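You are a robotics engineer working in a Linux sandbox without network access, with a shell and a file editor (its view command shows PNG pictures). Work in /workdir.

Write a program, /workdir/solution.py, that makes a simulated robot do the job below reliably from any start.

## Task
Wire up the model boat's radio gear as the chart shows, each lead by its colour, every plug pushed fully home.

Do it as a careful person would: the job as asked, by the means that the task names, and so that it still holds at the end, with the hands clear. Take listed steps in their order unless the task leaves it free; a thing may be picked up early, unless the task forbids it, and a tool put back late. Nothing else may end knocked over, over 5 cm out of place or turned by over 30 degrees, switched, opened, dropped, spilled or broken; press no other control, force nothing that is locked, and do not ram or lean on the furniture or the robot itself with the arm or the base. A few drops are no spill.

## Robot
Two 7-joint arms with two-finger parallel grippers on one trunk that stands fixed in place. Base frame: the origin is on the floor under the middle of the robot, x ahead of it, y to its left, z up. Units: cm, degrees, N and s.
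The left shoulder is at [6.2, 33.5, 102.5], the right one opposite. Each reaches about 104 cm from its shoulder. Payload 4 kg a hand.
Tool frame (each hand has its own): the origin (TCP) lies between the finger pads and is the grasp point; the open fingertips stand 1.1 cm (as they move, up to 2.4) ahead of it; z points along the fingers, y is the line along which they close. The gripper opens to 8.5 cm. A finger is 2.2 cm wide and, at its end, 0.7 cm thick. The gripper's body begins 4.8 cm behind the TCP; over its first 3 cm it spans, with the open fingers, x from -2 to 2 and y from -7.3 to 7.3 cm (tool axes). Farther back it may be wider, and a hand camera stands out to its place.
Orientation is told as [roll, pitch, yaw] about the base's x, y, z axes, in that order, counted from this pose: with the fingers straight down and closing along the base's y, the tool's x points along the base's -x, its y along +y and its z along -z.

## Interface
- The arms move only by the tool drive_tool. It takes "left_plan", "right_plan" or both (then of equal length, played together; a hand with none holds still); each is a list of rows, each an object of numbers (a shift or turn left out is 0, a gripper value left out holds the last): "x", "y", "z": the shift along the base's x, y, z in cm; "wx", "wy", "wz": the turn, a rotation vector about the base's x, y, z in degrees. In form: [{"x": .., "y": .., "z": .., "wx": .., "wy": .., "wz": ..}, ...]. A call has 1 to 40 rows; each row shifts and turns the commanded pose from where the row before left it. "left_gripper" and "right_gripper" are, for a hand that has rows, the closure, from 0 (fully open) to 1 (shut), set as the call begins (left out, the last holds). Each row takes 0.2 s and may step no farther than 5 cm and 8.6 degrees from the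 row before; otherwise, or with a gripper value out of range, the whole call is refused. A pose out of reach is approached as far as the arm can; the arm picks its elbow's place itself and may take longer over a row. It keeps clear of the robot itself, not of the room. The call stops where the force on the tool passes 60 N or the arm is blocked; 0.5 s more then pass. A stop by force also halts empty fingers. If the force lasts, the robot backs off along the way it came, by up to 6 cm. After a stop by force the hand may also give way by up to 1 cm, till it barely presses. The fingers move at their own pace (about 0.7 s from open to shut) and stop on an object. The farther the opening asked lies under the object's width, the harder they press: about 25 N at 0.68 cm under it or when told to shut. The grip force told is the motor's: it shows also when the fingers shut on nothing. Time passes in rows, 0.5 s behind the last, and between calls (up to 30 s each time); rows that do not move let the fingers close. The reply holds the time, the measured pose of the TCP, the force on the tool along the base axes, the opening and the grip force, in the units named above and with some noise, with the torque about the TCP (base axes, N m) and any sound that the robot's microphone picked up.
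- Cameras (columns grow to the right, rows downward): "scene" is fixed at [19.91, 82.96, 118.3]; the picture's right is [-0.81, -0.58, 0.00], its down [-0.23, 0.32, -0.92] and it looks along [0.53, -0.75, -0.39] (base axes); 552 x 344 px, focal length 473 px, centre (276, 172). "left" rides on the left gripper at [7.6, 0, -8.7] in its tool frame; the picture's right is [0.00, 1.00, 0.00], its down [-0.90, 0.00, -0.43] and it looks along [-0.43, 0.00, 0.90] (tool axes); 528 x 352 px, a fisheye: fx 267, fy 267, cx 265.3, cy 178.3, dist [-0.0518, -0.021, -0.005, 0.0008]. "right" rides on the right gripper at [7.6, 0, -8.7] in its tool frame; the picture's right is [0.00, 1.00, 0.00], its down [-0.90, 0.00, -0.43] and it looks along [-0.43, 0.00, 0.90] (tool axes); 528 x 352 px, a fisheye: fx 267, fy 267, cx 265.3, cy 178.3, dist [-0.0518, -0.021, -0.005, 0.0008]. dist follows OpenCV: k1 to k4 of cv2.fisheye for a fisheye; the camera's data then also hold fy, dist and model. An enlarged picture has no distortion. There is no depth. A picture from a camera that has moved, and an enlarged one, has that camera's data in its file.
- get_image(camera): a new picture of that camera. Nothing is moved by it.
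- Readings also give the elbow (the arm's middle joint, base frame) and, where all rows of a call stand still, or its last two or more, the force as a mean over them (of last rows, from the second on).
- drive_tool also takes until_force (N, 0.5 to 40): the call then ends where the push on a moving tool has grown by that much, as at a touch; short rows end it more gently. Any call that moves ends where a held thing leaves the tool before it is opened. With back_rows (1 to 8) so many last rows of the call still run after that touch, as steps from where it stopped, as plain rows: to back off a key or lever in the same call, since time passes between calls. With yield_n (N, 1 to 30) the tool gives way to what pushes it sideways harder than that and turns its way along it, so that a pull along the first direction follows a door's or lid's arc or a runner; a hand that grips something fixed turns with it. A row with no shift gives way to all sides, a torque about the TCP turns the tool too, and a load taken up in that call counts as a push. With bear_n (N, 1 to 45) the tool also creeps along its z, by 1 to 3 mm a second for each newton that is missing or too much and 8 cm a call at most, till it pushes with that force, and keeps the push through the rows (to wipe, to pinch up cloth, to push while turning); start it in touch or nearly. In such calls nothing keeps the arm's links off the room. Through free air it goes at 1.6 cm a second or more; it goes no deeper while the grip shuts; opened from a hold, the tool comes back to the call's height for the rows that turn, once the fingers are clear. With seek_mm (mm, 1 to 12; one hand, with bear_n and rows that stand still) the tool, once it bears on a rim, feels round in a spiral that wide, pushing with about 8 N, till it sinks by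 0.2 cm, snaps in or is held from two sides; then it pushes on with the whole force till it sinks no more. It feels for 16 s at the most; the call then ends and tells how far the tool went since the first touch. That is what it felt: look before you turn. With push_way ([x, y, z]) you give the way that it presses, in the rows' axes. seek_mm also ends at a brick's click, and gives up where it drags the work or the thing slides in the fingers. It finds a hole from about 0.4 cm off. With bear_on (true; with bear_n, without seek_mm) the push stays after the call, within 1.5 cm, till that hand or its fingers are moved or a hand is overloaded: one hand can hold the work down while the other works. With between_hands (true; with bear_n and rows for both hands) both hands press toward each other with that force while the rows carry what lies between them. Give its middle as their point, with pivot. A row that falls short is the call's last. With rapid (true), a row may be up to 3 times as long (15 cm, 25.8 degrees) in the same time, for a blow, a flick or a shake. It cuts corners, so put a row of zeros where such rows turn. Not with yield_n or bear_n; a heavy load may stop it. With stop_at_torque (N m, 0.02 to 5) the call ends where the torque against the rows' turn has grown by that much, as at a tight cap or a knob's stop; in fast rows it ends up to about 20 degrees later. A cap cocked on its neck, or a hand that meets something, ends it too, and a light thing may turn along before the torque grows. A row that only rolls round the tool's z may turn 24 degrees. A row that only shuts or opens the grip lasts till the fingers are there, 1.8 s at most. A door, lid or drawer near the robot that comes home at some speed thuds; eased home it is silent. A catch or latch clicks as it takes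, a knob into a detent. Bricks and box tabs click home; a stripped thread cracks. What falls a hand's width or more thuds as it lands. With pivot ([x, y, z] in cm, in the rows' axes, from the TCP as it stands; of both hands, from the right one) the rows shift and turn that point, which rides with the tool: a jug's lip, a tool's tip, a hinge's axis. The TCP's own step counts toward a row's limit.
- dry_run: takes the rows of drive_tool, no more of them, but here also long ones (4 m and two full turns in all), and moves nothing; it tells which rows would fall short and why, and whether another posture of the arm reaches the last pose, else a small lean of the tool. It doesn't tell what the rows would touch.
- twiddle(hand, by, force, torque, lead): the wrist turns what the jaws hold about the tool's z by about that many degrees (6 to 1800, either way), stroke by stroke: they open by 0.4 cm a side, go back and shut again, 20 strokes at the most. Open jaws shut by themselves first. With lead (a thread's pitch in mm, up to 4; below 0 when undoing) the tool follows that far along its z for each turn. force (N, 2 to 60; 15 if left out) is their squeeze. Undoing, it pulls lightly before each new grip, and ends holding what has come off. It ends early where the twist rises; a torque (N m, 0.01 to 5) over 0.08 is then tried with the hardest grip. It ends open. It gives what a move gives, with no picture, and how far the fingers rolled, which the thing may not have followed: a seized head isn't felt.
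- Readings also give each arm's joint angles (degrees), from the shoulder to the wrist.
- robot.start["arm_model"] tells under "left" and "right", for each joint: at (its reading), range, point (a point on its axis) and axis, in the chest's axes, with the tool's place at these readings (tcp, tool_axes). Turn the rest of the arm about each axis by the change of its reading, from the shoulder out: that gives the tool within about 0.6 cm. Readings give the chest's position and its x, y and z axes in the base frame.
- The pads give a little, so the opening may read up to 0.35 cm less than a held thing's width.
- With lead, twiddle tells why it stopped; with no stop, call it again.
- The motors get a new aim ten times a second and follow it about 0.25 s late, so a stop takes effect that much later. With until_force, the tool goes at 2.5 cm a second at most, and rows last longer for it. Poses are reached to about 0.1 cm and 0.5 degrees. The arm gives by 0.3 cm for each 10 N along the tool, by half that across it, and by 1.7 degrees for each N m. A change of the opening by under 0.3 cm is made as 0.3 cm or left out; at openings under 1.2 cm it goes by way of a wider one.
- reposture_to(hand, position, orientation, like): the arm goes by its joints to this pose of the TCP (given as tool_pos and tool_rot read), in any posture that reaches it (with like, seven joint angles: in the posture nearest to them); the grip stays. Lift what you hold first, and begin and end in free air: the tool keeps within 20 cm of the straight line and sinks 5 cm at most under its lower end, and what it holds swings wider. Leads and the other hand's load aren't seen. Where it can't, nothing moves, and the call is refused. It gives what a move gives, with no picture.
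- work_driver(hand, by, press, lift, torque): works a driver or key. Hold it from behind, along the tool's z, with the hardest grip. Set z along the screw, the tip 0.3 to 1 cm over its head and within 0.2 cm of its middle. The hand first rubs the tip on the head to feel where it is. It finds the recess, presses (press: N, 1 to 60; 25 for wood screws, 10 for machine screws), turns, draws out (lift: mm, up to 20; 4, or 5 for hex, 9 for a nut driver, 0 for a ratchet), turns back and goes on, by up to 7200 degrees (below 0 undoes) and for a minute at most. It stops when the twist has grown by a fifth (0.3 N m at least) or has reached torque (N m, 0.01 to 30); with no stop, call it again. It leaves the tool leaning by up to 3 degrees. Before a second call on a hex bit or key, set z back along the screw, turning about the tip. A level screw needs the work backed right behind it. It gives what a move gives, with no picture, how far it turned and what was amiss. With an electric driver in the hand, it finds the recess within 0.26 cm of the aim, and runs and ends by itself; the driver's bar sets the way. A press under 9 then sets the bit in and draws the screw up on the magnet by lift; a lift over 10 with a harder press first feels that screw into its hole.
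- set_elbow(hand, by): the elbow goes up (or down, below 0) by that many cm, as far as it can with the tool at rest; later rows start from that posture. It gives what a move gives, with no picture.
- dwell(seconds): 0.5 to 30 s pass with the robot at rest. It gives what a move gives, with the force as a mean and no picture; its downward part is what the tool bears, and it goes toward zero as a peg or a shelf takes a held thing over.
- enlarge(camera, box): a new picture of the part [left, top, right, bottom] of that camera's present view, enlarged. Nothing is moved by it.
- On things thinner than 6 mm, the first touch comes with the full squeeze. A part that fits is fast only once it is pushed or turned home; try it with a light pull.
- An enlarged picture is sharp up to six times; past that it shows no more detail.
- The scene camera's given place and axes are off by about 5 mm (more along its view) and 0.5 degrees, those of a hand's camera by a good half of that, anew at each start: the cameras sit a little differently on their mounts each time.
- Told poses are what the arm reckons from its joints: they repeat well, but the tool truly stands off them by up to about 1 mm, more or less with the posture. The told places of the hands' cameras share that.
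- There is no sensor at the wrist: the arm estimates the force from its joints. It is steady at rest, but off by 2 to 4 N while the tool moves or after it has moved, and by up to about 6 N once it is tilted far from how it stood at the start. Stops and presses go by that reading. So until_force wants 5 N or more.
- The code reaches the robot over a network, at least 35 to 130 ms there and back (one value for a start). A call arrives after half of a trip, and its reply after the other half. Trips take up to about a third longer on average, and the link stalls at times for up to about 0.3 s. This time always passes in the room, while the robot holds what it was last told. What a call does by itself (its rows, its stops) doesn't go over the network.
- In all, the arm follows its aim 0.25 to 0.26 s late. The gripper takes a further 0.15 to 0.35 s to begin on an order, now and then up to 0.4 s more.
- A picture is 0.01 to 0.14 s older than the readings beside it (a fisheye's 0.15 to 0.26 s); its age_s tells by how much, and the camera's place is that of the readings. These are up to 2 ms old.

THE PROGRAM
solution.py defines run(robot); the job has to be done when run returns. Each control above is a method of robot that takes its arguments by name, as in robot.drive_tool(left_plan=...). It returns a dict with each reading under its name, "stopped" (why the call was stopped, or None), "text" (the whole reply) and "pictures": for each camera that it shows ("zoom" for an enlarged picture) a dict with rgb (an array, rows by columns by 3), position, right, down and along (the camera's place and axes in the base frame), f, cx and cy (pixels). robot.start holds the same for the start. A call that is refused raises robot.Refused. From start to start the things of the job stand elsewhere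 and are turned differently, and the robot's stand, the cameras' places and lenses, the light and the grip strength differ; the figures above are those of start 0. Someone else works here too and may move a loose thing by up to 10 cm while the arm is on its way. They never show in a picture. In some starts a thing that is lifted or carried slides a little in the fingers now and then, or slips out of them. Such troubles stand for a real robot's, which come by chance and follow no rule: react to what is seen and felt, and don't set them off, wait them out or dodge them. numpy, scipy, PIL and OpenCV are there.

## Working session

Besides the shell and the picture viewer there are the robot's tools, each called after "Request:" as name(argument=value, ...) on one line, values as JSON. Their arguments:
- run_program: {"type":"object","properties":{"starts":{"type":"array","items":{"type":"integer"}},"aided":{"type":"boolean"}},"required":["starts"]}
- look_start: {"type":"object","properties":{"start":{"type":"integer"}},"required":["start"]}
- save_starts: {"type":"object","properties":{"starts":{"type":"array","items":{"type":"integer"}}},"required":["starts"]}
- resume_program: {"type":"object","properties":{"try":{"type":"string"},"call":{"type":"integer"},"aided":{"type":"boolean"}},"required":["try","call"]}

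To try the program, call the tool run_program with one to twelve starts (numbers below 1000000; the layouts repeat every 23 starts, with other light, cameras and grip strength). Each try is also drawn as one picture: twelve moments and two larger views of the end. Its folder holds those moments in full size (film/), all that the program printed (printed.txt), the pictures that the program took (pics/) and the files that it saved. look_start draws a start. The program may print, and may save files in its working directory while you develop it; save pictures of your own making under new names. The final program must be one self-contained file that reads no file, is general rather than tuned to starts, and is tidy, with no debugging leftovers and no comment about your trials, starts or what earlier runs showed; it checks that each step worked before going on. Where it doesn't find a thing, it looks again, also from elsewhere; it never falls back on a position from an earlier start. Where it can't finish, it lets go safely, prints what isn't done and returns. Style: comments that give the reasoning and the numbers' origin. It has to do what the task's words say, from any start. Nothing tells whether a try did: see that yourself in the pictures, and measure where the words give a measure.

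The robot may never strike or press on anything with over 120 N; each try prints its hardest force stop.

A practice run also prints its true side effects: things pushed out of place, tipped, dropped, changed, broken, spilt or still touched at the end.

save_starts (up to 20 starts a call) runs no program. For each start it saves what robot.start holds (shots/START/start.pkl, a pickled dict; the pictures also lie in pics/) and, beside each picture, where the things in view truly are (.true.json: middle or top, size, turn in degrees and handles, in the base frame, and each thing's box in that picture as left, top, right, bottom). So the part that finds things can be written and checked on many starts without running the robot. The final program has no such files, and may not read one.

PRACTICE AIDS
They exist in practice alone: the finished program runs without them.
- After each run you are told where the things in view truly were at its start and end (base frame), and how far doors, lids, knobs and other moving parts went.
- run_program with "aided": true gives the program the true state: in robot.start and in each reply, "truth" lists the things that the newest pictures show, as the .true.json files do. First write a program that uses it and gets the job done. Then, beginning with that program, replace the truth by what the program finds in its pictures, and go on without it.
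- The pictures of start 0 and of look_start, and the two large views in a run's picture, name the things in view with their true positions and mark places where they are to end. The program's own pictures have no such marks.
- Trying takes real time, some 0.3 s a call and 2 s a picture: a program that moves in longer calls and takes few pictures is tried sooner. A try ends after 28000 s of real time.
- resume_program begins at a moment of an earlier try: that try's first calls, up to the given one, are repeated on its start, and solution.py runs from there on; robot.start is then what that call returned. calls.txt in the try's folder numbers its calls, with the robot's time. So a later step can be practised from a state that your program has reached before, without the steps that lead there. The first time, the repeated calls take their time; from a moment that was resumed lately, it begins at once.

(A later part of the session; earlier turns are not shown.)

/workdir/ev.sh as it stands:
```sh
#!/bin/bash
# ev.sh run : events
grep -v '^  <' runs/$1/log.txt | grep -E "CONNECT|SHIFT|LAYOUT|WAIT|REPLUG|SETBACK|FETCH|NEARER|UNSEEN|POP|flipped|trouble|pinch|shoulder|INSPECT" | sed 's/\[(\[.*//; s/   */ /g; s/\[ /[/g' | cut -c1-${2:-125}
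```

Request:
run_program(starts=[23,24,26,27,29,31,33,34,35,36,37,38])

```text
start 23: the program ran to its end; ended at 1248 s after 726 calls; force stops 0; side effects: none; picture: runs/022_start23/film.png
truly, at the start (base frame, cm): red lead middle [84.5, 36.0, 74.2]; red plug middle [75.3, 37.2, 74.6], turned -81.0 degrees; red plug middle [76.1, 31.8, 74.6], turned -81.0 degrees; orange lead middle [81.6, 45.2, 74.2]; orange plug middle [72.5, 47.4, 74.6], turned -87.0 degrees; orange plug middle [72.8, 41.9, 74.6], turned -87.0 degrees; blue lead middle [85.1, 23.4, 74.2]; blue plug middle [76.0, 26.9, 74.6], turned -75.0 degrees; blue plug middle [77.4, 21.6, 74.6], turned -75.0 degrees; yellow lead middle [87.5, -5.6, 74.2]; yellow plug middle [79.5, -1.9, 74.6], turned -63.0 degrees; yellow plug middle [82.0, -6.8, 74.6], turned -63.0 degrees; green lead middle [82.8, -16.4, 74.2]; green plug middle [73.2, -16.0, 74.6], turned -75.0 degrees; green plug middle [74.7, -21.4, 74.6], turned -75.0 degrees; white lead middle [84.9, 12.1, 74.2]
truly, at the end (base frame, cm): red lead middle [66.2, 42.0, 82.5]; red plug middle [60.8, 45.2, 79.5], turned -87.0 degrees; red plug middle [60.8, 37.8, 79.1], turned -61.0 degrees; orange lead middle [65.7, 32.6, 83.1]; orange plug middle [60.8, 33.4, 79.1], turned -44.0 degrees; orange plug middle [60.8, 27.2, 79.1], turned -23.0 degrees; blue lead middle [65.1, 14.5, 82.6]; blue plug middle [60.8, 22.8, 79.1], turned -138.0 degrees; blue plug middle [60.8, 11.0, 79.5], turned -108.0 degrees; yellow lead middle [62.0, 13.2, 81.6]; yellow plug middle [60.8, 3.6, 78.7], turned -76.0 degrees; yellow plug middle [60.8, 18.4, 78.9], turned 115.0 degrees; green lead middle [64.0, -5.3, 80.4]; green plug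 middle [60.8, -12.6, 79.3], turned -73.0 degrees; green plug middle [60.8, -0.8, 78.7], turned -14.0 degrees; white lead middle [62.2, -15.6, 80.6]
setback: something is in the fingers' way
setback: the orange plug cannot be reached
12 809

start 24: the program ran to its end; ended at 1285 s after 732 calls; force stops 0; side effects: none; picture: runs/022_start24/film.png
truly, at the start (base frame, cm): red lead middle [86.1, 18.4, 74.2]; red plug middle [79.5, 20.8, 74.6], turned -118.0 degrees; red plug middle [76.9, 15.9, 74.6], turned -118.0 degrees; orange lead middle [82.5, 40.0, 74.2]; orange plug middle [73.3, 38.0, 74.6], turned -61.0 degrees; orange plug middle [76.0, 33.2, 74.6], turned -61.0 degrees; blue lead middle [81.5, 7.2, 74.2]; blue plug middle [73.0, 11.1, 74.6], turned -98.0 degrees; blue plug middle [72.2, 5.7, 74.6], turned -98.0 degrees; yellow lead middle [88.0, -17.6, 74.2]; yellow plug middle [82.0, -13.2, 74.6], turned -115.0 degrees; yellow plug middle [79.6, -18.2, 74.6], turned -115.0 degrees; green lead middle [81.4, -29.1, 74.2]; green plug middle [72.3, -32.0, 74.6], turned -55.0 degrees; green plug middle [75.4, -36.6, 74.6], turned -55.0 degrees; white lead middle [86.9, -2.9, 74.2]
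truly, at the end (base frame, cm): red lead middle [62.2, 34.8, 81.0]; red plug middle [60.8, 35.2, 79.5], turned 106.0 degrees; red plug middle [60.8, 27.8, 79.1], turned -86.0 degrees; orange lead middle [57.4, 17.3, 82.7]; orange plug middle [60.8, 23.4, 79.1], turned -68.0 degrees; orange plug middle [60.8, 17.2, 79.1], turned 7.0 degrees; blue lead middle [64.7, 6.3, 80.5]; blue plug middle [60.8, 12.8, 79.1], turned -95.0 degrees; blue plug middle [60.8, 1.0, 79.5], turned -13.0 degrees; yellow lead middle [64.3, 0.8, 81.7]; yellow plug middle [60.8, -6.4, 78.7], turned 84.0 degrees; yellow plug middle [60.8, 8.4, 78.9], turned -40.0 degrees; green lead middle [63.6, -14.6, 80.2]; green plug middle [60.8, -22.6, 79.3], turned -90.0 degrees; green plug middle [60.8, -10.8, 78.7], turned -19.0 degrees; white lead middle [64.0, -24.8, 81.1]
setback: the yellow plug does not go into RECEIVER SPEED
setback: the white plug does not go into RECEIVER LIGHT
12 828

start 26: the program ran to its end; ended at 1171 s after 646 calls; force stops 0; side effects: none; picture: runs/022_start26/film.png
truly, at the start (base frame, cm): red lead middle [87.3, 19.4, 74.3]; red plug middle [79.0, 20.9, 74.6], turned -81.0 degrees; red plug middle [79.8, 15.4, 74.6], turned -81.0 degrees; orange lead middle [86.4, 29.2, 74.2]; orange plug middle [80.8, 36.7, 74.6], turned -126.0 degrees; orange plug middle [77.6, 32.2, 74.6], turned -126.0 degrees; blue lead middle [82.3, 5.8, 74.2]; blue plug middle [74.5, 11.0, 74.6], turned -106.0 degrees; blue plug middle [72.9, 5.6, 74.6], turned -106.0 degrees; yellow lead middle [82.2, -12.4, 74.2]; yellow plug middle [72.7, -13.9, 74.6], turned -64.0 degrees; yellow plug middle [75.2, -18.9, 74.6], turned -64.0 degrees; green lead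 middle [81.4, -25.1, 74.2]; green plug middle [72.0, -23.5, 74.6], turned -83.0 degrees; green plug middle [72.7, -29.0, 74.6], turned -83.0 degrees; white lead middle [81.3, -2.8, 74.2]
truly, at the end (base frame, cm): red lead middle [62.9, 34.1, 83.2]; red plug middle [60.8, 27.8, 79.1], turned -73.0 degrees; red plug middle [60.8, 35.2, 79.5], turned -84.0 degrees; orange lead middle [63.7, 16.9, 82.5]; orange plug middle [60.8, 17.2, 79.1], turned -145.0 degrees; orange plug middle [60.8, 23.4, 79.1], turned -86.0 degrees; blue lead middle [63.9, 9.4, 80.1]; blue plug middle [60.9, 12.8, 79.2], turned -108.0 degrees; blue plug middle [60.8, 1.0, 79.5], turned -64.0 degrees; yellow lead middle [62.4, 3.6, 80.8]; yellow plug middle [60.8, -6.4, 78.7], turned -81.0 degrees; yellow plug middle [60.8, 8.4, 78.9], turned -15.0 degrees; green lead middle [64.0, -14.9, 80.3]; green plug middle [60.8, -22.6, 79.3], turned -92.0 degrees; green plug middle [60.8, -10.8, 78.7], turned -24.0 degrees; white lead middle [65.0, -22.9, 83.0]
12 726

start 27: the program ran to its end; ended at 1212 s after 679 calls; force stops 0; side effects: none; picture: runs/022_start27/film.png
truly, at the start (base frame, cm): red lead middle [86.4, 25.2, 74.2]; red plug middle [78.3, 25.3, 74.6], turned -86.0 degrees; red plug middle [78.7, 19.8, 74.6], turned -86.0 degrees; orange lead middle [81.0, 35.9, 74.2]; orange plug middle [74.7, 42.8, 74.6], turned -120.0 degrees; orange plug middle [71.9, 37.9, 74.6], turned -120.0 degrees; blue lead middle [86.3, 13.5, 74.2]; blue plug middle [78.3, 16.0, 74.6], turned -97.0 degrees; blue plug middle [77.7, 10.6, 74.6], turned -97.0 degrees; yellow lead middle [80.7, -15.2, 74.2]; yellow plug middle [72.5, -10.3, 74.6], turned -104.0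 degrees; yellow plug middle [71.1, -15.6, 74.6], turned -105.0 degrees; green lead middle [90.6, -21.5, 74.2]; green plug middle [81.1, -22.5, 74.6], turned -67.0 degrees; green plug middle [83.3, -27.6, 74.6], turned -67.0 degrees; white lead middle [81.1, -0.2, 74.2]
truly, at the end (base frame, cm): red lead middle [62.6, 40.1, 82.0]; red plug middle [60.8, 32.8, 79.1], turned -105.0 degrees; red plug middle [60.8, 40.2, 79.5], turned -47.0 degrees; orange lead middle [63.7, 21.9, 82.1]; orange plug middle [60.8, 22.2, 79.1], turned -133.0 degrees; orange plug middle [60.8, 28.4, 79.1], turned -81.0 degrees; blue lead middle [65.1, 10.9, 81.8]; blue plug middle [60.8, 17.8, 79.1], turned -137.0 degrees; blue plug middle [60.8, 6.0, 79.5], turned -112.0 degrees; yellow lead middle [63.9, 7.4, 80.9]; yellow plug middle [60.8, -1.4, 78.7], turned -73.0 degrees; yellow plug middle [60.8, 13.4, 78.9], turned 32.0 degrees; green lead middle [57.7, -9.9, 80.1]; green plug middle [60.8, -5.8, 78.7], turned 136.0 degrees; green plug middle [60.8, -17.6, 79.3], turned -94.0 degrees; white lead middle [65.0, -18.2, 82.7]
setback: the green plug does not go into RECEIVER RUDDER
12 769

start 29: the program ran to its end; ended at 1192 s after 705 calls; force stops 0; side effects: none; picture: runs/022_start29/film.png
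truly, at the start (base frame, cm): red lead middle [82.6, 17.4, 74.4]; red plug middle [73.3, 16.1, 74.6], turned -66.0 degrees; red plug middle [75.6, 11.0, 74.6], turned -65.0 degrees; orange lead middle [80.4, 24.5, 74.2]; orange plug middle [73.6, 31.0, 74.6], turned -116.0 degrees; orange plug middle [71.1, 25.9, 74.6], turned -116.0 degrees; blue lead middle [86.5, -1.7, 74.2]; blue plug middle [77.9, -0.6, 74.6], turned -81.0 degrees; blue plug middle [78.8, -6.0, 74.6], turned -81.0 degrees; yellow lead middle [91.4, -15.0, 77.5]; yellow plug middle [83.5, -15.8, 74.6], turned -72.0 degrees; yellow plug middle [85.2, -21.0, 74.6], turned -72.0 degrees; green lead middle [84.9, -31.1, 74.2]; green plug middle [75.8, -28.1, 74.6], turned -92.0 degrees; green plug middle [75.7, -33.6, 74.6], turned -92.0 degrees; white lead middle [80.5, -18.6, 74.2]
truly, at the end (base frame, cm): red lead middle [66.0, 22.7, 82.1]; red plug middle [60.8, 25.2, 79.5], turned -72.0 degrees; red plug middle [60.8, 17.8, 79.1], turned -30.0 degrees; orange lead middle [62.9, 6.3, 81.5]; orange plug middle [60.8, 7.2, 79.1], turned -159.0 degrees; orange plug middle [60.8, 13.4, 79.1], turned -105.0 degrees; blue lead middle [65.7, -4.1, 83.4]; blue plug middle [60.8, 2.8, 79.1], turned -97.0 degrees; blue plug middle [60.8, -9.0, 79.5], turned -79.0 degrees; yellow lead middle [62.9, -9.1, 86.7]; yellow plug middle [60.8, -16.4, 78.7], turned 34.0 degrees; yellow plug middle [60.8, -1.6, 78.9], turned 100.0 degrees; green lead middle [64.5, -26.1, 79.6]; green plug middle [60.8, -20.8, 78.7], turned -86.0 degrees; green plug middle [60.8, -32.6, 79.3], turned -23.0 degrees; white lead middle [63.7, -33.6, 81.0]
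setback: the yellow plug does not go into RECEIVER SPEED
12 792

start 31: the program ran to its end; ended at 1363 s after 792 calls; force stops 0; side effects: none; picture: runs/022_start31/film.png
truly, at the start (base frame, cm): red lead middle [84.4, 28.0, 74.3]; red plug middle [76.7, 28.2, 74.6], turned -86.0 degrees; red plug middle [77.1, 22.8, 74.6], turned -85.0 degrees; orange lead middle [84.9, 30.8, 74.3]; orange plug middle [79.0, 38.0, 74.6], turned -123.0 degrees; orange plug middle [75.9, 33.3, 74.7], turned -123.0 degrees; blue lead middle [85.2, 13.8, 74.2]; blue plug middle [78.6, 17.5, 74.6], turned -119.0 degrees; blue plug middle [75.9, 12.6, 74.6], turned -119.0 degrees; yellow lead middle [91.4, -4.8, 78.2]; yellow plug middle [84.8, 0.1, 74.6], turned -101.0 degrees; yellow plug middle [83.8, -5.3, 74.6], turned -101.0 degrees; green lead middle [84.1, -20.3, 74.2]; green plug middle [74.6, -20.6, 74.6], turned -72.0 degrees; green plug middle [76.3, -25.9, 74.6], turned -72.0 degrees; white lead middle [84.4, -5.4, 74.2]
truly, at the end (base frame, cm): red lead middle [64.3, 35.7, 84.0]; red plug middle [60.8, 40.2, 79.5], turned 124.0 degrees; red plug middle [60.8, 32.8, 79.1], turned -112.0 degrees; orange lead middle [64.7, 25.8, 81.2]; orange plug middle [60.8, 22.2, 79.1], turned 125.0 degrees; orange plug middle [60.8, 28.4, 79.1], turned -74.0 degrees; blue lead middle [65.4, 12.4, 85.3]; blue plug middle [60.8, 17.8, 79.1], turned -107.0 degrees; blue plug middle [60.8, 6.0, 79.5], turned -110.0 degrees; yellow lead middle [63.4, 7.2, 80.3]; yellow plug middle [60.8, 13.4, 78.9], turned -150.0 degrees; yellow plug middle [60.8, -1.4, 78.7], turned -47.0 degrees; green lead middle [65.4, -11.1, 80.9]; green plug middle [60.8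, -5.8, 78.7], turned -61.0 degrees; green plug middle [60.8, -17.6, 79.3], turned -33.0 degrees; white lead middle [64.9, -17.8, 83.2]
12 884

start 33: the program ran to its end; ended at 1246 s after 722 calls; force stops 0; side effects: none; picture: runs/022_start33/film.png
truly, at the start (base frame, cm): red lead middle [84.8, 30.8, 74.2]; red plug middle [75.5, 31.5, 74.6], turned -77.0 degrees; red plug middle [76.8, 26.1, 74.6], turned -77.0 degrees; orange lead middle [81.5, 41.3, 74.2]; orange plug middle [72.2, 41.4, 74.6], turned -74.0 degrees; orange plug middle [73.7, 36.1, 74.6], turned -74.0 degrees; blue lead middle [81.0, 16.3, 74.2]; blue plug middle [71.6, 15.8, 74.6], turned -70.0 degrees; blue plug middle [73.6, 10.6, 74.6], turned -70.0 degrees; yellow lead middle [89.3, -13.5, 74.2]; yellow plug middle [83.0, -11.2, 74.6], turned -98.0 degrees; yellow plug middle [82.3, -16.7, 74.6], turned -98.0 degrees; green lead middle [80.5, -29.3, 74.2]; green plug middle [73.8, -22.4, 74.6], turned -118.0 degrees; green plug middle [71.1, -27.3, 74.6], turned -119.0 degrees; white lead middle [87.0, 0.2, 74.2]
truly, at the end (base frame, cm): red lead middle [66.3, 36.6, 82.9]; red plug middle [60.9, 40.2, 79.5], turned -95.0 degrees; red plug middle [60.8, 32.8, 79.1], turned -52.0 degrees; orange lead middle [65.2, 24.7, 80.5]; orange plug middle [60.9, 28.4, 79.1], turned -76.0 degrees; orange plug middle [60.8, 22.2, 79.1], turned 33.0 degrees; blue lead middle [65.8, 13.2, 83.5]; blue plug middle [60.8, 17.8, 79.1], turned -87.0 degrees; blue plug middle [60.8, 6.0, 79.5], turned -56.0 degrees; yellow lead middle [57.6, 8.3, 83.0]; yellow plug middle [60.8, 13.4, 78.9], turned 78.0 degrees; yellow plug middle [60.8, -1.4, 78.7], turned -85.0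 degrees; green lead middle [57.4, -10.0, 80.2]; green plug middle [60.8, -5.8, 78.7], turned 160.0 degrees; green plug middle [60.8, -17.6, 79.3], turned -86.0 degrees; white lead middle [64.2, -17.5, 84.1]
12 832

start 34: the program ran to its end; ended at 1287 s after 713 calls; force stops 0; side effects: none; picture: runs/022_start34/film.png
truly, at the start (base frame, cm): red lead middle [87.8, 6.3, 75.7]; red plug middle [80.9, 12.6, 74.6], turned -108.0 degrees; red plug middle [79.2, 7.2, 74.6], turned -108.0 degrees; orange lead middle [76.7, 35.9, 74.2]; orange plug middle [67.7, 33.3, 74.6], turned -57.0 degrees; orange plug middle [70.8, 28.6, 74.6], turned -57.0 degrees; blue lead middle [81.7, 12.5, 74.2]; blue plug middle [72.8, 15.7, 74.6], turned -93.0 degrees; blue plug middle [72.6, 10.1, 74.6], turned -93.0 degrees; yellow lead middle [85.7, -31.1, 74.2]; yellow plug middle [76.7, -27.6, 74.6], turned -96.0 degrees; yellow plug middle [76.6, -33.1, 74.6], turned -94.0 degrees; green lead middle [83.6, -42.5, 74.2]; green plug middle [75.4, -37.6, 74.6], turned -105.0 degrees; green plug middle [74.0, -42.9, 74.6], turned -105.0 degrees; white lead middle [84.9, -17.2, 74.2]
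truly, at the end (base frame, cm): red lead middle [64.4, 23.7, 81.6]; red plug middle [60.8, 17.8, 79.1], turned -83.0 degrees; red plug middle [60.8, 25.2, 79.5], turned -34.0 degrees; orange lead middle [65.3, 10.0, 81.6]; orange plug middle [60.8, 7.2, 79.1], turned -47.0 degrees; orange plug middle [60.8, 13.4, 79.1], turned -106.0 degrees; blue lead middle [58.9, -5.8, 79.8]; blue plug middle [60.8, -9.0, 79.5], turned -166.0 degrees; blue plug middle [60.8, 2.8, 79.1], turned -100.0 degrees; yellow lead middle [62.1, -6.3, 80.7]; yellow plug middle [60.8, -16.4, 78.7], turned -92.0 degrees; yellow plug middle [60.8, -1.6, 78.9], turned -20.0 degrees; green lead middle [64.9, -27.4, 82.6]; green plug middle [60.8, -32.6, 79.3], turned -105.0 degrees; green plug middle [60.8, -20.8, 78.7], turned -107.0 degrees; white lead middle [64.1, -32.7, 83.9]
12 782

start 35: the program ran to its end; ended at 1108 s after 648 calls; force stops 0; side effects: none; picture: runs/022_start35/film.png
truly, at the start (base frame, cm): red lead middle [86.8, 20.9, 74.2]; red plug middle [79.4, 22.6, 74.6], turned -94.0 degrees; red plug middle [79.1, 17.1, 74.6], turned -94.0 degrees; orange lead middle [80.8, 34.2, 74.2]; orange plug middle [73.8, 40.5, 74.6], turned -115.0 degrees; orange plug middle [71.5, 35.4, 74.6], turned -115.0 degrees; blue lead middle [82.1, 1.1, 74.2]; blue plug middle [76.2, 8.3, 74.6], turned -124.0 degrees; blue plug middle [73.1, 3.7, 74.6], turned -124.0 degrees; yellow lead middle [85.3, -16.8, 74.2]; yellow plug middle [76.8, -12.5, 74.6], turned -100.0 degrees; yellow plug middle [75.8, -17.9, 74.6], turned -100.0 degrees; green lead middle [82.8, -34.4, 74.2]; green plug middle [73.6, -31.5, 74.6], turned -91.0 degrees; green plug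 middle [73.6, -37.1, 74.6], turned -91.0 degrees; white lead middle [82.6, -8.2, 74.2]
truly, at the end (base frame, cm): red lead middle [62.3, 34.5, 82.5]; red plug middle [60.8, 27.8, 79.1], turned -68.0 degrees; red plug middle [60.8, 35.2, 79.5], turned -77.0 degrees; orange lead middle [63.1, 16.5, 81.9]; orange plug middle [60.8, 17.2, 79.1], turned -146.0 degrees; orange plug middle [60.8, 23.4, 79.1], turned -84.0 degrees; blue lead middle [65.8, 7.4, 82.1]; blue plug middle [60.8, 12.8, 79.1], turned -97.0 degrees; blue plug middle [60.8, 1.0, 79.5], turned -64.0 degrees; yellow lead middle [65.3, 1.8, 81.7]; yellow plug middle [60.8, 8.4, 78.9], turned 87.0 degrees; yellow plug middle [60.8, -6.4, 78.7], turned -87.0 degrees; green lead middle [64.5, -14.2, 82.9]; green plug middle [60.8, -22.6, 79.3], turned -85.0 degrees; green plug middle [60.8, -10.8, 78.7], turned -21.0 degrees; white lead middle [65.1, -23.0, 81.3]
12 701

start 36: the program ran to its end; ended at 1102 s after 676 calls; force stops 0; side effects: none; picture: runs/022_start36/film.png
truly, at the start (base frame, cm): red lead middle [81.9, 22.7, 74.2]; red plug middle [72.6, 21.9, 74.6], turned -68.0 degrees; red plug middle [74.7, 16.7, 74.6], turned -68.0 degrees; orange lead middle [87.4, 31.0, 74.2]; orange plug middle [81.9, 38.5, 74.6], turned -126.0 degrees; orange plug middle [78.6, 34.0, 74.6], turned -126.0 degrees; blue lead middle [81.0, 6.5, 74.2]; blue plug middle [72.5, 10.4, 74.6], turned -98.0 degrees; blue plug middle [71.8, 4.9, 74.6], turned -98.0 degrees; yellow lead middle [83.8, -24.9, 74.2]; yellow plug middle [78.2, -17.1, 74.6], turned -128.0 degrees; yellow plug middle [74.8, -21.5, 74.6], turned -128.0 degrees; green lead middle [77.9, -40.2,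 74.2]; green plug middle [71.5, -33.1, 74.6], turned -121.0 degrees; green plug middle [68.6, -37.9, 74.6], turned -121.0 degrees; white lead middle [83.1, -14.2, 74.2]
truly, at the end (base frame, cm): red lead middle [64.2, 34.2, 81.7]; red plug middle [60.8, 27.8, 79.1], turned -72.0 degrees; red plug middle [60.8, 35.2, 79.5], turned -56.0 degrees; orange lead middle [63.3, 16.7, 81.8]; orange plug middle [60.8, 17.2, 79.1], turned -141.0 degrees; orange plug middle [60.8, 23.4, 79.1], turned -86.0 degrees; blue lead middle [66.0, 7.4, 82.5]; blue plug middle [60.8, 12.8, 79.1], turned -97.0 degrees; blue plug middle [60.8, 1.0, 79.5], turned -60.0 degrees; yellow lead middle [57.3, 3.1, 81.5]; yellow plug middle [60.8, 8.4, 78.9], turned 159.0 degrees; yellow plug middle [60.8, -6.4, 78.7], turned -87.0 degrees; green lead middle [64.2, -15.2, 80.6]; green plug middle [60.8, -22.6, 79.3], turned -84.0 degrees; green plug middle [60.8, -10.8, 78.7], turned -19.0 degrees; white lead middle [62.3, -25.7, 80.6]
setback: something is in the fingers' way
12 674

start 37: the program ran to its end; ended at 2135 s after 1133 calls; force stops 0; side effects: none; picture: runs/022_start37/film.png
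truly, at the start (base frame, cm): red lead middle [84.5, 28.9, 74.2]; red plug middle [75.3, 26.8, 74.6], turned -60.0 degrees; red plug middle [78.1, 22.0, 74.6], turned -60.0 degrees; orange lead middle [87.6, 39.2, 74.2]; orange plug middle [79.3, 43.3, 74.6], turned -99.0 degrees; orange plug middle [78.4, 37.9, 74.6], turned -99.0 degrees; blue lead middle [81.3, 12.7, 74.2]; blue plug middle [72.2, 14.8, 74.6], turned -86.0 degrees; blue plug middle [72.6, 9.2, 74.6], turned -86.0 degrees; yellow lead middle [83.9, -17.8, 74.3]; yellow plug middle [77.1, -11.2, 74.6], turned -116.0 degrees; yellow plug middle [74.4, -16.2, 74.6], turned -115.0 degrees; green lead middle [84.1, -22.4, 74.3]; green plug middle [74.7, -20.8, 74.6], turned -86.0 degrees; green plug middle [75.4, -26.3, 74.6], turned -83.0 degrees; white lead middle [84.8, -3.8, 74.2]
truly, at the end (base frame, cm): red lead middle [64.3, 38.9, 81.6]; red plug middle [60.8, 32.8, 79.1], turned -103.0 degrees; red plug middle [60.8, 40.2, 79.5], turned -49.0 degrees; orange lead middle [63.8, 22.1, 81.8]; orange plug middle [60.8, 22.2, 79.1], turned -139.0 degrees; orange plug middle [60.8, 28.4, 79.1], turned -79.0 degrees; blue lead middle [65.3, 12.5, 80.5]; blue plug middle [60.9, 17.8, 79.2], turned -105.0 degrees; blue plug middle [60.8, 6.0, 79.5], turned -60.0 degrees; yellow lead middle [63.4, 7.7, 80.7]; yellow plug middle [60.8, -1.4, 78.7], turned -77.0 degrees; yellow plug middle [60.8, 13.4, 78.9], turned 50.0 degrees; green lead middle [64.9, -11.5, 79.4]; green plug middle [60.8, -5.8, 78.7], turned -68.0 degrees; green plug middle [60.8, -17.6, 79.3], turned -45.0 degrees; white lead middle [65.1, -18.1, 82.6]
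setback: the fingers did not close on a plug in CONTROLLER SIGNAL
setback: the fingers did not close on a plug in CONTROLLER SIGNAL
12 1242

start 38: the program ran to its end; ended at 2347 s after 1286 calls; force stops 0; side effects: none; picture: runs/022_start38/film.png
truly, at the start (base frame, cm): red lead middle [82.0, 20.1, 74.2]; red plug middle [74.9, 26.2, 74.6], turned -113.0 degrees; red plug middle [72.7, 21.1, 74.6], turned -114.0 degrees; orange lead middle [80.6, 34.8, 74.2]; orange plug middle [71.4, 36.4, 74.6], turned -82.0 degrees; orange plug middle [72.1, 30.9, 74.6], turned -82.0 degrees; blue lead middle [84.6, 6.9, 74.2]; blue plug middle [77.6, 13.2, 74.6], turned -115.0 degrees; blue plug middle [75.3, 8.2, 74.6], turned -115.0 degrees; yellow lead middle [85.8, -18.6, 74.2]; yellow plug middle [77.2, -16.3, 74.6], turned -94.0 degrees; yellow plug middle [76.8, -21.8, 74.6], turned -94.0 degrees; green lead middle [84.5, -31.1, 74.2]; green plug middle [75.5, -28.0, 74.6], turned -92.0 degrees; green plug middle [75.3, -33.5, 74.6], turned -92.0 degrees; white lead middle [83.8, -3.6, 74.2]
truly, at the end (base frame, cm): red lead middle [62.9, 34.1, 80.6]; red plug middle [60.8, 35.2, 79.5], turned -85.0 degrees; red plug middle [60.8, 27.8, 79.1], turned 85.0 degrees; orange lead middle [66.6, 18.8, 81.8]; orange plug middle [60.9, 17.2, 79.3], turned -140.0 degrees; orange plug middle [60.8, 23.4, 79.2], turned -89.0 degrees; blue lead middle [65.5, 5.2, 81.6]; blue plug middle [60.8, 12.8, 79.1], turned -158.0 degrees; blue plug middle [60.8, 1.0, 79.5], turned -112.0 degrees; yellow lead middle [62.1, 3.8, 80.6]; yellow plug middle [60.8, -6.4, 78.7], turned -70.0 degrees; yellow plug middle [60.8, 8.4, 78.9], turned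 -20.0 degrees; green lead middle [64.2, -15.0, 80.2]; green plug middle [60.8, -22.6, 79.3], turned -86.0 degrees; green plug middle [60.8, -10.8, 78.7], turned -20.0 degrees; white lead middle [64.4, -25.5, 82.4]
setback: something is in the fingers' way
setback: something is in the fingers' way
setback: the white plug does not go into MAST LIGHT IN
setback: the red plug cannot be reached
setback: the white plug cannot be reached
setback: the red plug does not go into BATTERY OUT
12 1399
```

```bash
cd /workdir; ls runs/022_start38 | grep -v '^k[0-9]' ; for k in 37 38; do echo "=== $k"; ./ev.sh 022_start$k; done
```

```text
calls.txt
film
film.png
log.txt
pics
printed.txt
solution.py
=== 37
[62] SHIFT blue left [72.32 9.16 74.61 364.49 0. ] -15 to [79.15 9.16 74.61 364.49 0. ]
[81] CONNECT blue CONTROLLER MOTOR left [71.99 14.69 74.61 6.34 0. ] 0 []
[128] CONNECT blue MOTOR IN left [76.79 7.92 74.61 119.85 0. ] 14 []
[165] CONNECT green RECEIVER RUDDER right [74.84 -20.87 74.61 363.69 0. ] 0 []
[211] CONNECT green SERVO IN right [75.3 -22.1 74.61 101.73 0. ] 14 []
[246] CONNECT red FUSE IN left [75.09 26.77 74.61 29.95 0. ] 0 []
[293] CONNECT red BATTERY OUT left [76.29 21.78 74.61 118.62 0. ] 14 []
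[329] CONNECT yellow RECEIVER SPEED right [75.65 -10.3 74.61 268.34 0. ] 14 []
[389] INSPECT {'CONTROLLER SIGNAL'}
[395] LAYOUT RECEIVER SPEED [77.15 8.92 74.61 -147.45 0. ]
[465] FETCH yellow [66.68 -9.19 76.1 49.84 19.01] 10
[471] pinch right [70.09 -4.01 76.97 58.1 0. ] 0 [-0.72 0. 0.8 ] to [77.18 -12.08 74.61 147.61 0. ]
[514] INSPECT {'CONTROLLER SIGNAL'}
[520] LAYOUT RECEIVER SPEED [77.15 8.92 74.61 -147.45 0. ]
[602] INSPECT {'CONTROLLER SIGNAL'}
[608] LAYOUT RECEIVER SPEED [77.15 8.92 74.61 -147.45 0. ]
[690] INSPECT {'CONTROLLER SIGNAL'}
[696] LAYOUT RECEIVER SPEED [77.15 8.92 74.61 -147.45 0. ]
[780] INSPECT set()
[780] REPLUG CONTROLLER SIGNAL
[787] SETBACK the fingers did not close on a plug in CONTROLLER SIGNAL
[822] FETCH yellow [66.98 -9.16 76.23 316.98 25.59] 10
[828] pinch right [71.41 -10.63 78.8 67.27 0. ] 0 [-0.72 0. 0.8 ] to [76.18 -13.58 74.61 142.33 0. ]
[845] CONNECT white RECEIVER LIGHT left [75.7 -1.38 74.61 327.43 0. ] -12 []
[898] CONNECT white MAST LIGHT IN right [76.61 2.86 74.61 240.74 0. ] 18 []
[938] CONNECT orange FUSE OUT left [78.09 37.75 74.61 351.23 0. ] -4 []
[984] CONNECT orange CONTROLLER POWER left [76.97 42.27 74.61 239.32 0. ] 14 []
[1059] INSPECT set()
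[1059] REPLUG CONTROLLER SIGNAL
[1066] SETBACK the fingers did not close on a plug in CONTROLLER SIGNAL
[1075] CONNECT yellow CONTROLLER SIGNAL right [73.84 -15.4 74.61 74.72 0. ] 0 []
[1132] INSPECT set()
=== 38
[56] CONNECT blue MOTOR IN left [75.28 8.18 74.64 335.66 0. ] -4 []
[102] CONNECT blue CONTROLLER MOTOR left [76.16 12.95 74.64 245.18 0. ] 14 []
[143] SHIFT red left [74.83 26.2 74.64 337.05 0. ] -15 to [79.27 35.2 74.64 337.05 0. ]
[168] WAIT red
[175] CONNECT green SERVO IN right [75.75 -28.03 74.64 357.19 0. ] 0 []
[220] CONNECT green RECEIVER RUDDER right [68.41 -38.2 75.02 83.5 18.25] 14 []
[226] trouble: something is in the fingers' way
[226] SETBACK something is in the fingers' way
[234] CONNECT green RECEIVER RUDDER right [68.41 -38.26 75.05 83.46 20.06] 14 []
[240] trouble: something is in the fingers' way
[240] SETBACK something is in the fingers' way
[248] FETCH green [68.42 -38.23 75.06 84.06 21.07] 10
[254] pinch right [68.54 -34.93 76.03 264.26 0. ] 10 [-0.48 0. 1.76] to [75.24 -36.17 74.64 137.02 0. ]
[276] LAYOUT SERVO IN [78.24 -33.17 74.64 149.02 0. ]
[324] CONNECT green RECEIVER RUDDER right [76.36 -30.85 74.64 124.04 0. ] 14 []
[365] SHIFT orange left [71.25 36.36 74.64 367.84 0. ] -15 to [77.27 40.86 74.64 367.84 0. ]
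[383] CONNECT orange FUSE OUT left [71.96 30.96 74.64 372.23 0. ] 10 []
[417] CONNECT orange CONTROLLER POWER left [75.91 38.92 74.64 245.89 0. ] 14 []
[452] CONNECT white MAST LIGHT IN right [74.47 -2. 74.64 7.77 0. ] -8 []
[481] trouble: the white plug does not go into MAST LIGHT IN
[488] SETBACK the white plug does not go into MAST LIGHT IN
[494] WAIT white
[500] CONNECT yellow RECEIVER SPEED right [77.45 -16.36 74.64 355.2 0. ] -4 []
[545] CONNECT yellow CONTROLLER SIGNAL right [75.14 -19.9 74.64 113.93 0. ] 14 []
[606] FETCH red [69.5 20.08 75.17 242.78 27.6 ] 21
[612] pinch left [65.18 12.85 79.37 57.03 0. ] 0 [-0.72 0. 0.8 ] to [75.26 20.08 74.64 242.78 0. ]
[627] FETCH red [71.02 19.15 74.64 257.22 0. ] 17
[633] pinch left [70.28 14.52 74.61 -90.1 0. ] 0 [-0.45 0.7 1.82] to [75.26 19.14 74.64 257.22 0. ]
[649] CONNECT red FUSE IN left [76.24 18.61 74.64 242.51 0. ] 14 []
[684] FETCH red [69.03 21.44 75.55 240.35 42.61] 10
[684] SETBACK the red plug cannot be reached
[698] LAYOUT FUSE IN [77.27 38.33 74.64 -147.55 0. ]
[767] INSPECT {'BATTERY OUT'}
[773] LAYOUT FUSE IN [77.27 38.33 74.64 -147.55 0. ]
[842] INSPECT {'BATTERY OUT'}
[848] LAYOUT FUSE IN [77.27 38.33 74.64 -147.55 0. ]
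[918] INSPECT {'BATTERY OUT'}
[924] LAYOUT FUSE IN [77.27 38.33 74.64 -147.55 0. ]
[972] FETCH white [74.93 -9.91 74.89 369.76 -11.53] 21
[978] pinch right [78.32 -9.31 74.31 8.7 0. ] -10 [-0.32 0. 2.25] to [75.25 -15.91 74.64 369.76 0. ]
[999] SHIFT white right [74.65 -9.47 74.64 331.24 0. ] -15 to [78.25 -6.47 74.64 361.24 0. ]
[1017] CONNECT white MAST LIGHT IN right [78.84 -10.31 74.98 70.1 16.41] 0 []
[1067] FETCH white [71.2 -14.92 74.64 241.54 0. ] 10
[1067] SETBACK the white plug cannot be reached
[1081] LAYOUT MAST LIGHT IN [77.25 -20.67 74.64 -147.55 0. ]
[1128] CONNECT white RECEIVER LIGHT right [74.22 -24.42 74.64 214.32 0. ] 10 []
[1189] FETCH red [69.28 16.81 75.08 99.25 21.79] 10
[1195] pinch left [69.4 20.76 77.27 51.22 0. ] 0 [-0.72 0. 0.8 ] to [75.26 14.33 74.64 137.02 0. ]
[1211] CONNECT red BATTERY OUT left [69.92 13.99 75.43 59.77 38.72] 14 []
[1226] trouble: the red plug does not go into BATTERY OUT
[1233] SETBACK the red plug does not go into BATTERY OUT
[1240] CONNECT red BATTERY OUT left [75.76 16.07 74.64 89.98 0. ] 14 []
[1285] INSPECT set()
```

View /workdir/runs/022_start38/film.png

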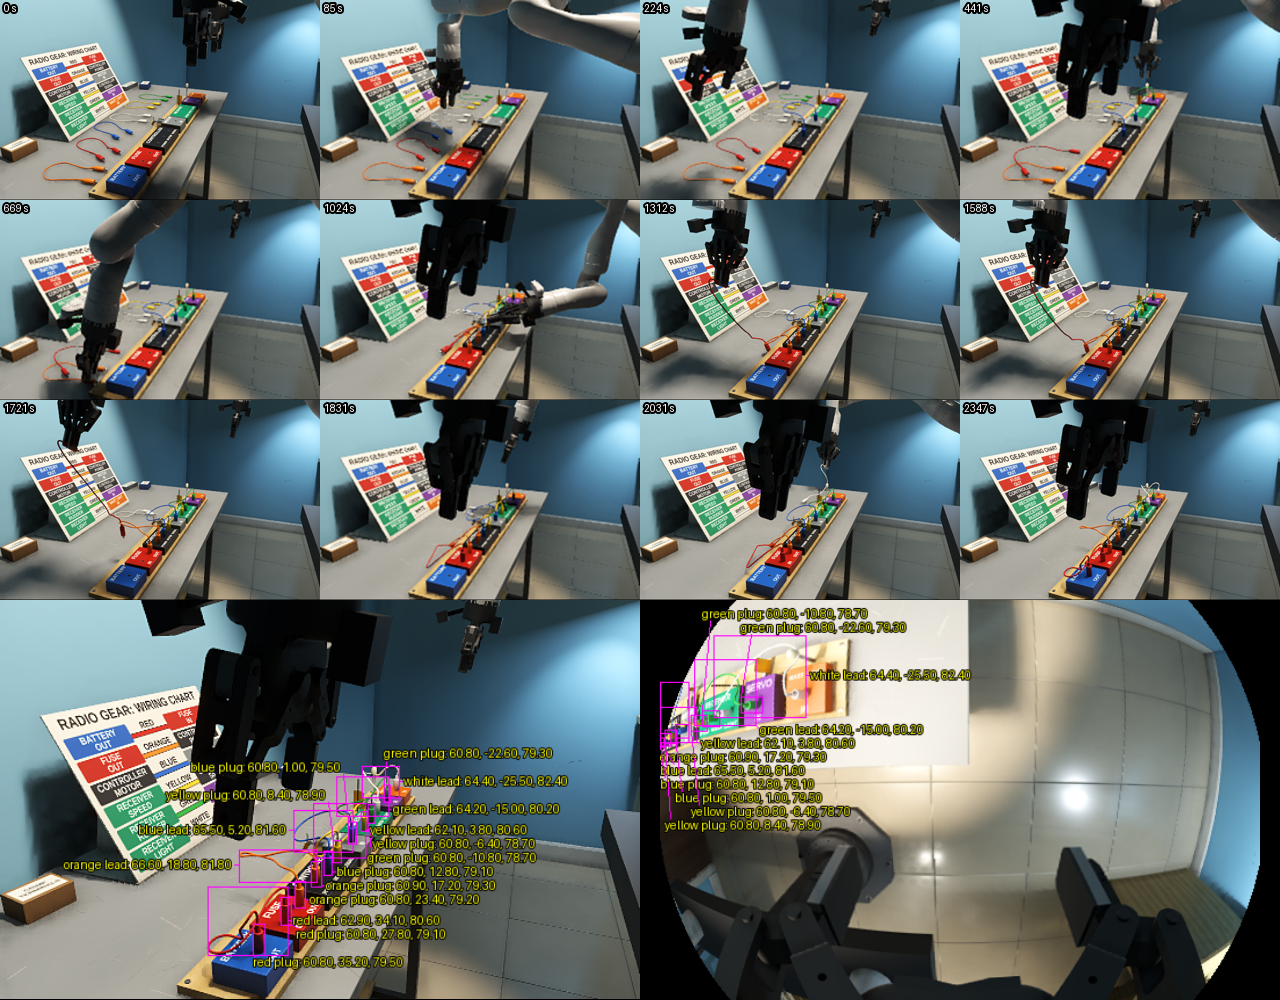

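```bash
cd /workdir && cat v/ins.py; python3 v/ins.py 022_start38 022_start37 022_start26 | cut -c1-200
```

```text
import re,sys
for run in sys.argv[1:]:
    L=open(f'runs/{run}/log.txt').read().splitlines(); last=None; out=''
    for l in L:
        if l.startswith('  <'): last=l; continue
        m=re.match(r'\[(\d+)\]\s+(CONNECT|first|seek|push)(.*)',l)
        if not m: continue
        if m[2]=='CONNECT': name=' '.join(m[3].split('[')[0].split()); continue
        F=[float(x) for x in re.search(r'F \[(.*?)\]',last)[1].split(',')]
        rot=[float(x) for x in re.findall(r'\[(.*?)\]',last)[1].split(',')]
        from scipy.spatial.transform import Rotation as R; import numpy as np
        ax=R.from_euler('xyz',rot,degrees=True).as_matrix()@np.diag([-1,1,-1.]); lean=np.degrees(np.arccos(-ax[2,2]))
        h=ax[:,2]*[1,1,0]; h/=np.linalg.norm(h)
        t=re.findall(r'TRUE \[(.*?)\] (-?[\d.]+)',m[3]); tp=round(lean+float(t[-1][1])) if t else None
        off=[float(x) for x in re.search(r'\[(.*?)\]',m[3])[1].split()]
        s=f"{'S!' if 'snap' in m[3] else ''}p{tp} z{off[2]:.2f} x{np.dot(off,h):.2f}"+(f" F{np.dot(F,h):.0f},{np.dot(F,[-h[1],h[0],0]):.0f},{F[2]:.0f}" if m[2]!='first' else '')
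        if m[2]=='first': print(out); out=f"{m[1]} {name[:3]} {name.split()[-1][0]} | {s}"
        else: out+=f" |{m[2][0]} {s}"
    print(out)

91 blu l | pNone z-0.32 x0.09 |p S!pNone z-1.06 x0.08 F1,0,18
126 blu l | pNone z-0.44 x-0.03 |p S!pNone z-1.08 x0.05 F-0,-1,18
209 gre r | pNone z-0.59 x0.05 |p S!pNone z-1.50 x0.06 F2,-1,16
313 gre r | pNone z-0.49 x0.08 |p S!pNone z-1.51 x0.07 F4,-2,14
347 gre r | pNone z-0.92 x0.06 |p S!pNone z-1.55 x0.14 F-3,-1,21
406 ora l | pNone z-0.42 x0.08 |p S!pNone z-1.05 x0.14 F-3,-0,19
441 ora l | pNone z-0.32 x-0.02 |p S!pNone z-1.04 x0.00 F-2,-1,19
534 yel r | pNone z-0.66 x0.06 |p S!pNone z-1.49 x0.06 F0,-3,17
569 yel r | pNone z-0.43 x0.08 |p S!pNone z-1.51 x0.07 F1,-0,15
673 red l | pNone z-0.33 x-0.02 |p S!pNone z-1.05 x-0.01 F-2,-1,20
734 red l | pNone z-0.33 x0.04 |p S!pNone z-1.06 x0.03 F4,-1,18
809 red l | pNone z-0.33 x0.05 |p S!pNone z-1.07 x0.07 F2,-1,18
885 red l | pNone z-0.33 x0.06 |p S!pNone z-1.09 x0.08 F1,-1,18
960 red l | pNone z-0.32 x0.05 |p S!pNone z-1.05 x0.06 F-0,-2,19
1050 whi r | pNone z-0.37 x0.08 |p S!pNone z-1.48 x0.06 F-0,-1,15
1117 whi r | pNone z-0.92 x0.02 |p S!pNone z-1.51 x0.05 F-0,-2,20
1153 whi r | pNone z-0.38 x0.05 |p S!pNone z-1.50 x0.06 F0,1,14
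1263 red l | pNone z-0.41 x0.03 |p S!pNone z-1.04 x0.04 F2,-3,19

116 blu l | pNone z-0.16 x-0.02 |s pNone z-0.64 x0.24 F-3,5,4 |p S!pNone z-1.08 x0.20 F-6,5,22
153 blu l | pNone z-0.39 x0.05 |p S!pNone z-1.05 x0.06 F-4,4,20
200 gre r | pNone z-0.93 x0.05 |p S!pNone z-1.51 x0.06 F-3,-3,21
234 gre r | pNone z-0.61 x0.06 |p S!pNone z-1.50 x0.06 F0,-1,15
282 red l | pNone z-0.40 x0.06 |p S!pNone z-1.07 x0.05 F-3,-1,20
317 red l | pNone z-0.28 x-0.04 |p S!pNone z-1.05 x0.03 F2,0,18
353 yel r | pNone z-0.63 x0.09 |p S!pNone z-1.50 x0.07 F-5,-2,13
438 yel r | pNone z-0.46 x0.07 |p S!pNone z-1.53 x0.06 F-1,-0,12
559 yel r | pNone z-0.43 x0.07 |p S!pNone z-1.48 x0.05 F-0,-0,13
647 yel r | pNone z-0.35 x0.07 |p S!pNone z-1.50 x0.03 F1,-2,14
735 yel r | pNone z-0.36 x0.07 |p S!pNone z-1.52 x0.03 F0,-2,13
887 whi l | pNone z-0.86 x0.05 |p S!pNone z-1.47 x0.09 F1,4,17
925 whi r | pNone z-0.93 x0.06 |p pNone z-1.12 x0.08 F-3,-3,21 |p S!pNone z-1.52 x0.13 F-0,-3,22
973 ora l | pNone z-0.23 x0.07 |p S!pNone z-1.03 x0.08 F1,4,20
1008 ora l | pNone z-0.31 x-0.02 |p S!pNone z-1.09 x0.02 F-2,5,19
1109 yel r | pNone z-0.87 x0.08 |p S!pNone z-1.50 x0.07 F-2,-2,16

104 gre r | pNone z-0.93 x0.12 |p S!pNone z-1.47 x0.12 F-7,1,19
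139 gre r | pNone z-0.29 x0.07 |p S!pNone z-1.48 x0.01 F-1,-0,14
213 blu l | pNone z-0.17 x0.04 |s pNone z-0.66 x0.19 F-5,1,7 |p pNone z-0.92 x0.39 F-2,2,19 |p S!pNone z-1.16 x0.42 F1,2,21
250 blu l | pNone z-0.27 x-0.01 |p S!pNone z-1.05 x0.02 F6,5,17
298 yel r | pNone z-0.35 x0.03 |p S!pNone z-1.47 x0.03 F-0,1,17
332 yel r | pNone z-0.87 x0.08 |p pNone z-1.28 x0.12 F-5,-0,20 |p pNone z-1.29 x0.13 F-5,0,21 |p pNone z-1.34 x0.05 F-6,-1,22
349 yel r | pNone z-0.49 x0.04 |p S!pNone z-1.51 x0.04 F-3,2,15
397 red l | pNone z-0.20 x0.06 |s pNone z-0.57 x0.07 F4,-0,-0 |p S!pNone z-1.04 x0.08 F2,1,21
433 red l | pNone z-0.27 x-0.04 |p S!pNone z-1.05 x-0.05 F6,4,17
479 ora l | pNone z-0.30 x-0.02 |p S!pNone z-1.04 x0.01 F4,1,19
514 ora l | pNone z-0.26 x-0.02 |p S!pNone z-1.07 x0.05 F4,3,18
587 whi r | pNone z-0.61 x0.03 |p S!pNone z-1.49 x0.05 F0,-2,15
622 whi r | pNone z-0.40 x0.01 |p S!pNone z-1.48 x-0.05 F-2,-2,15
```

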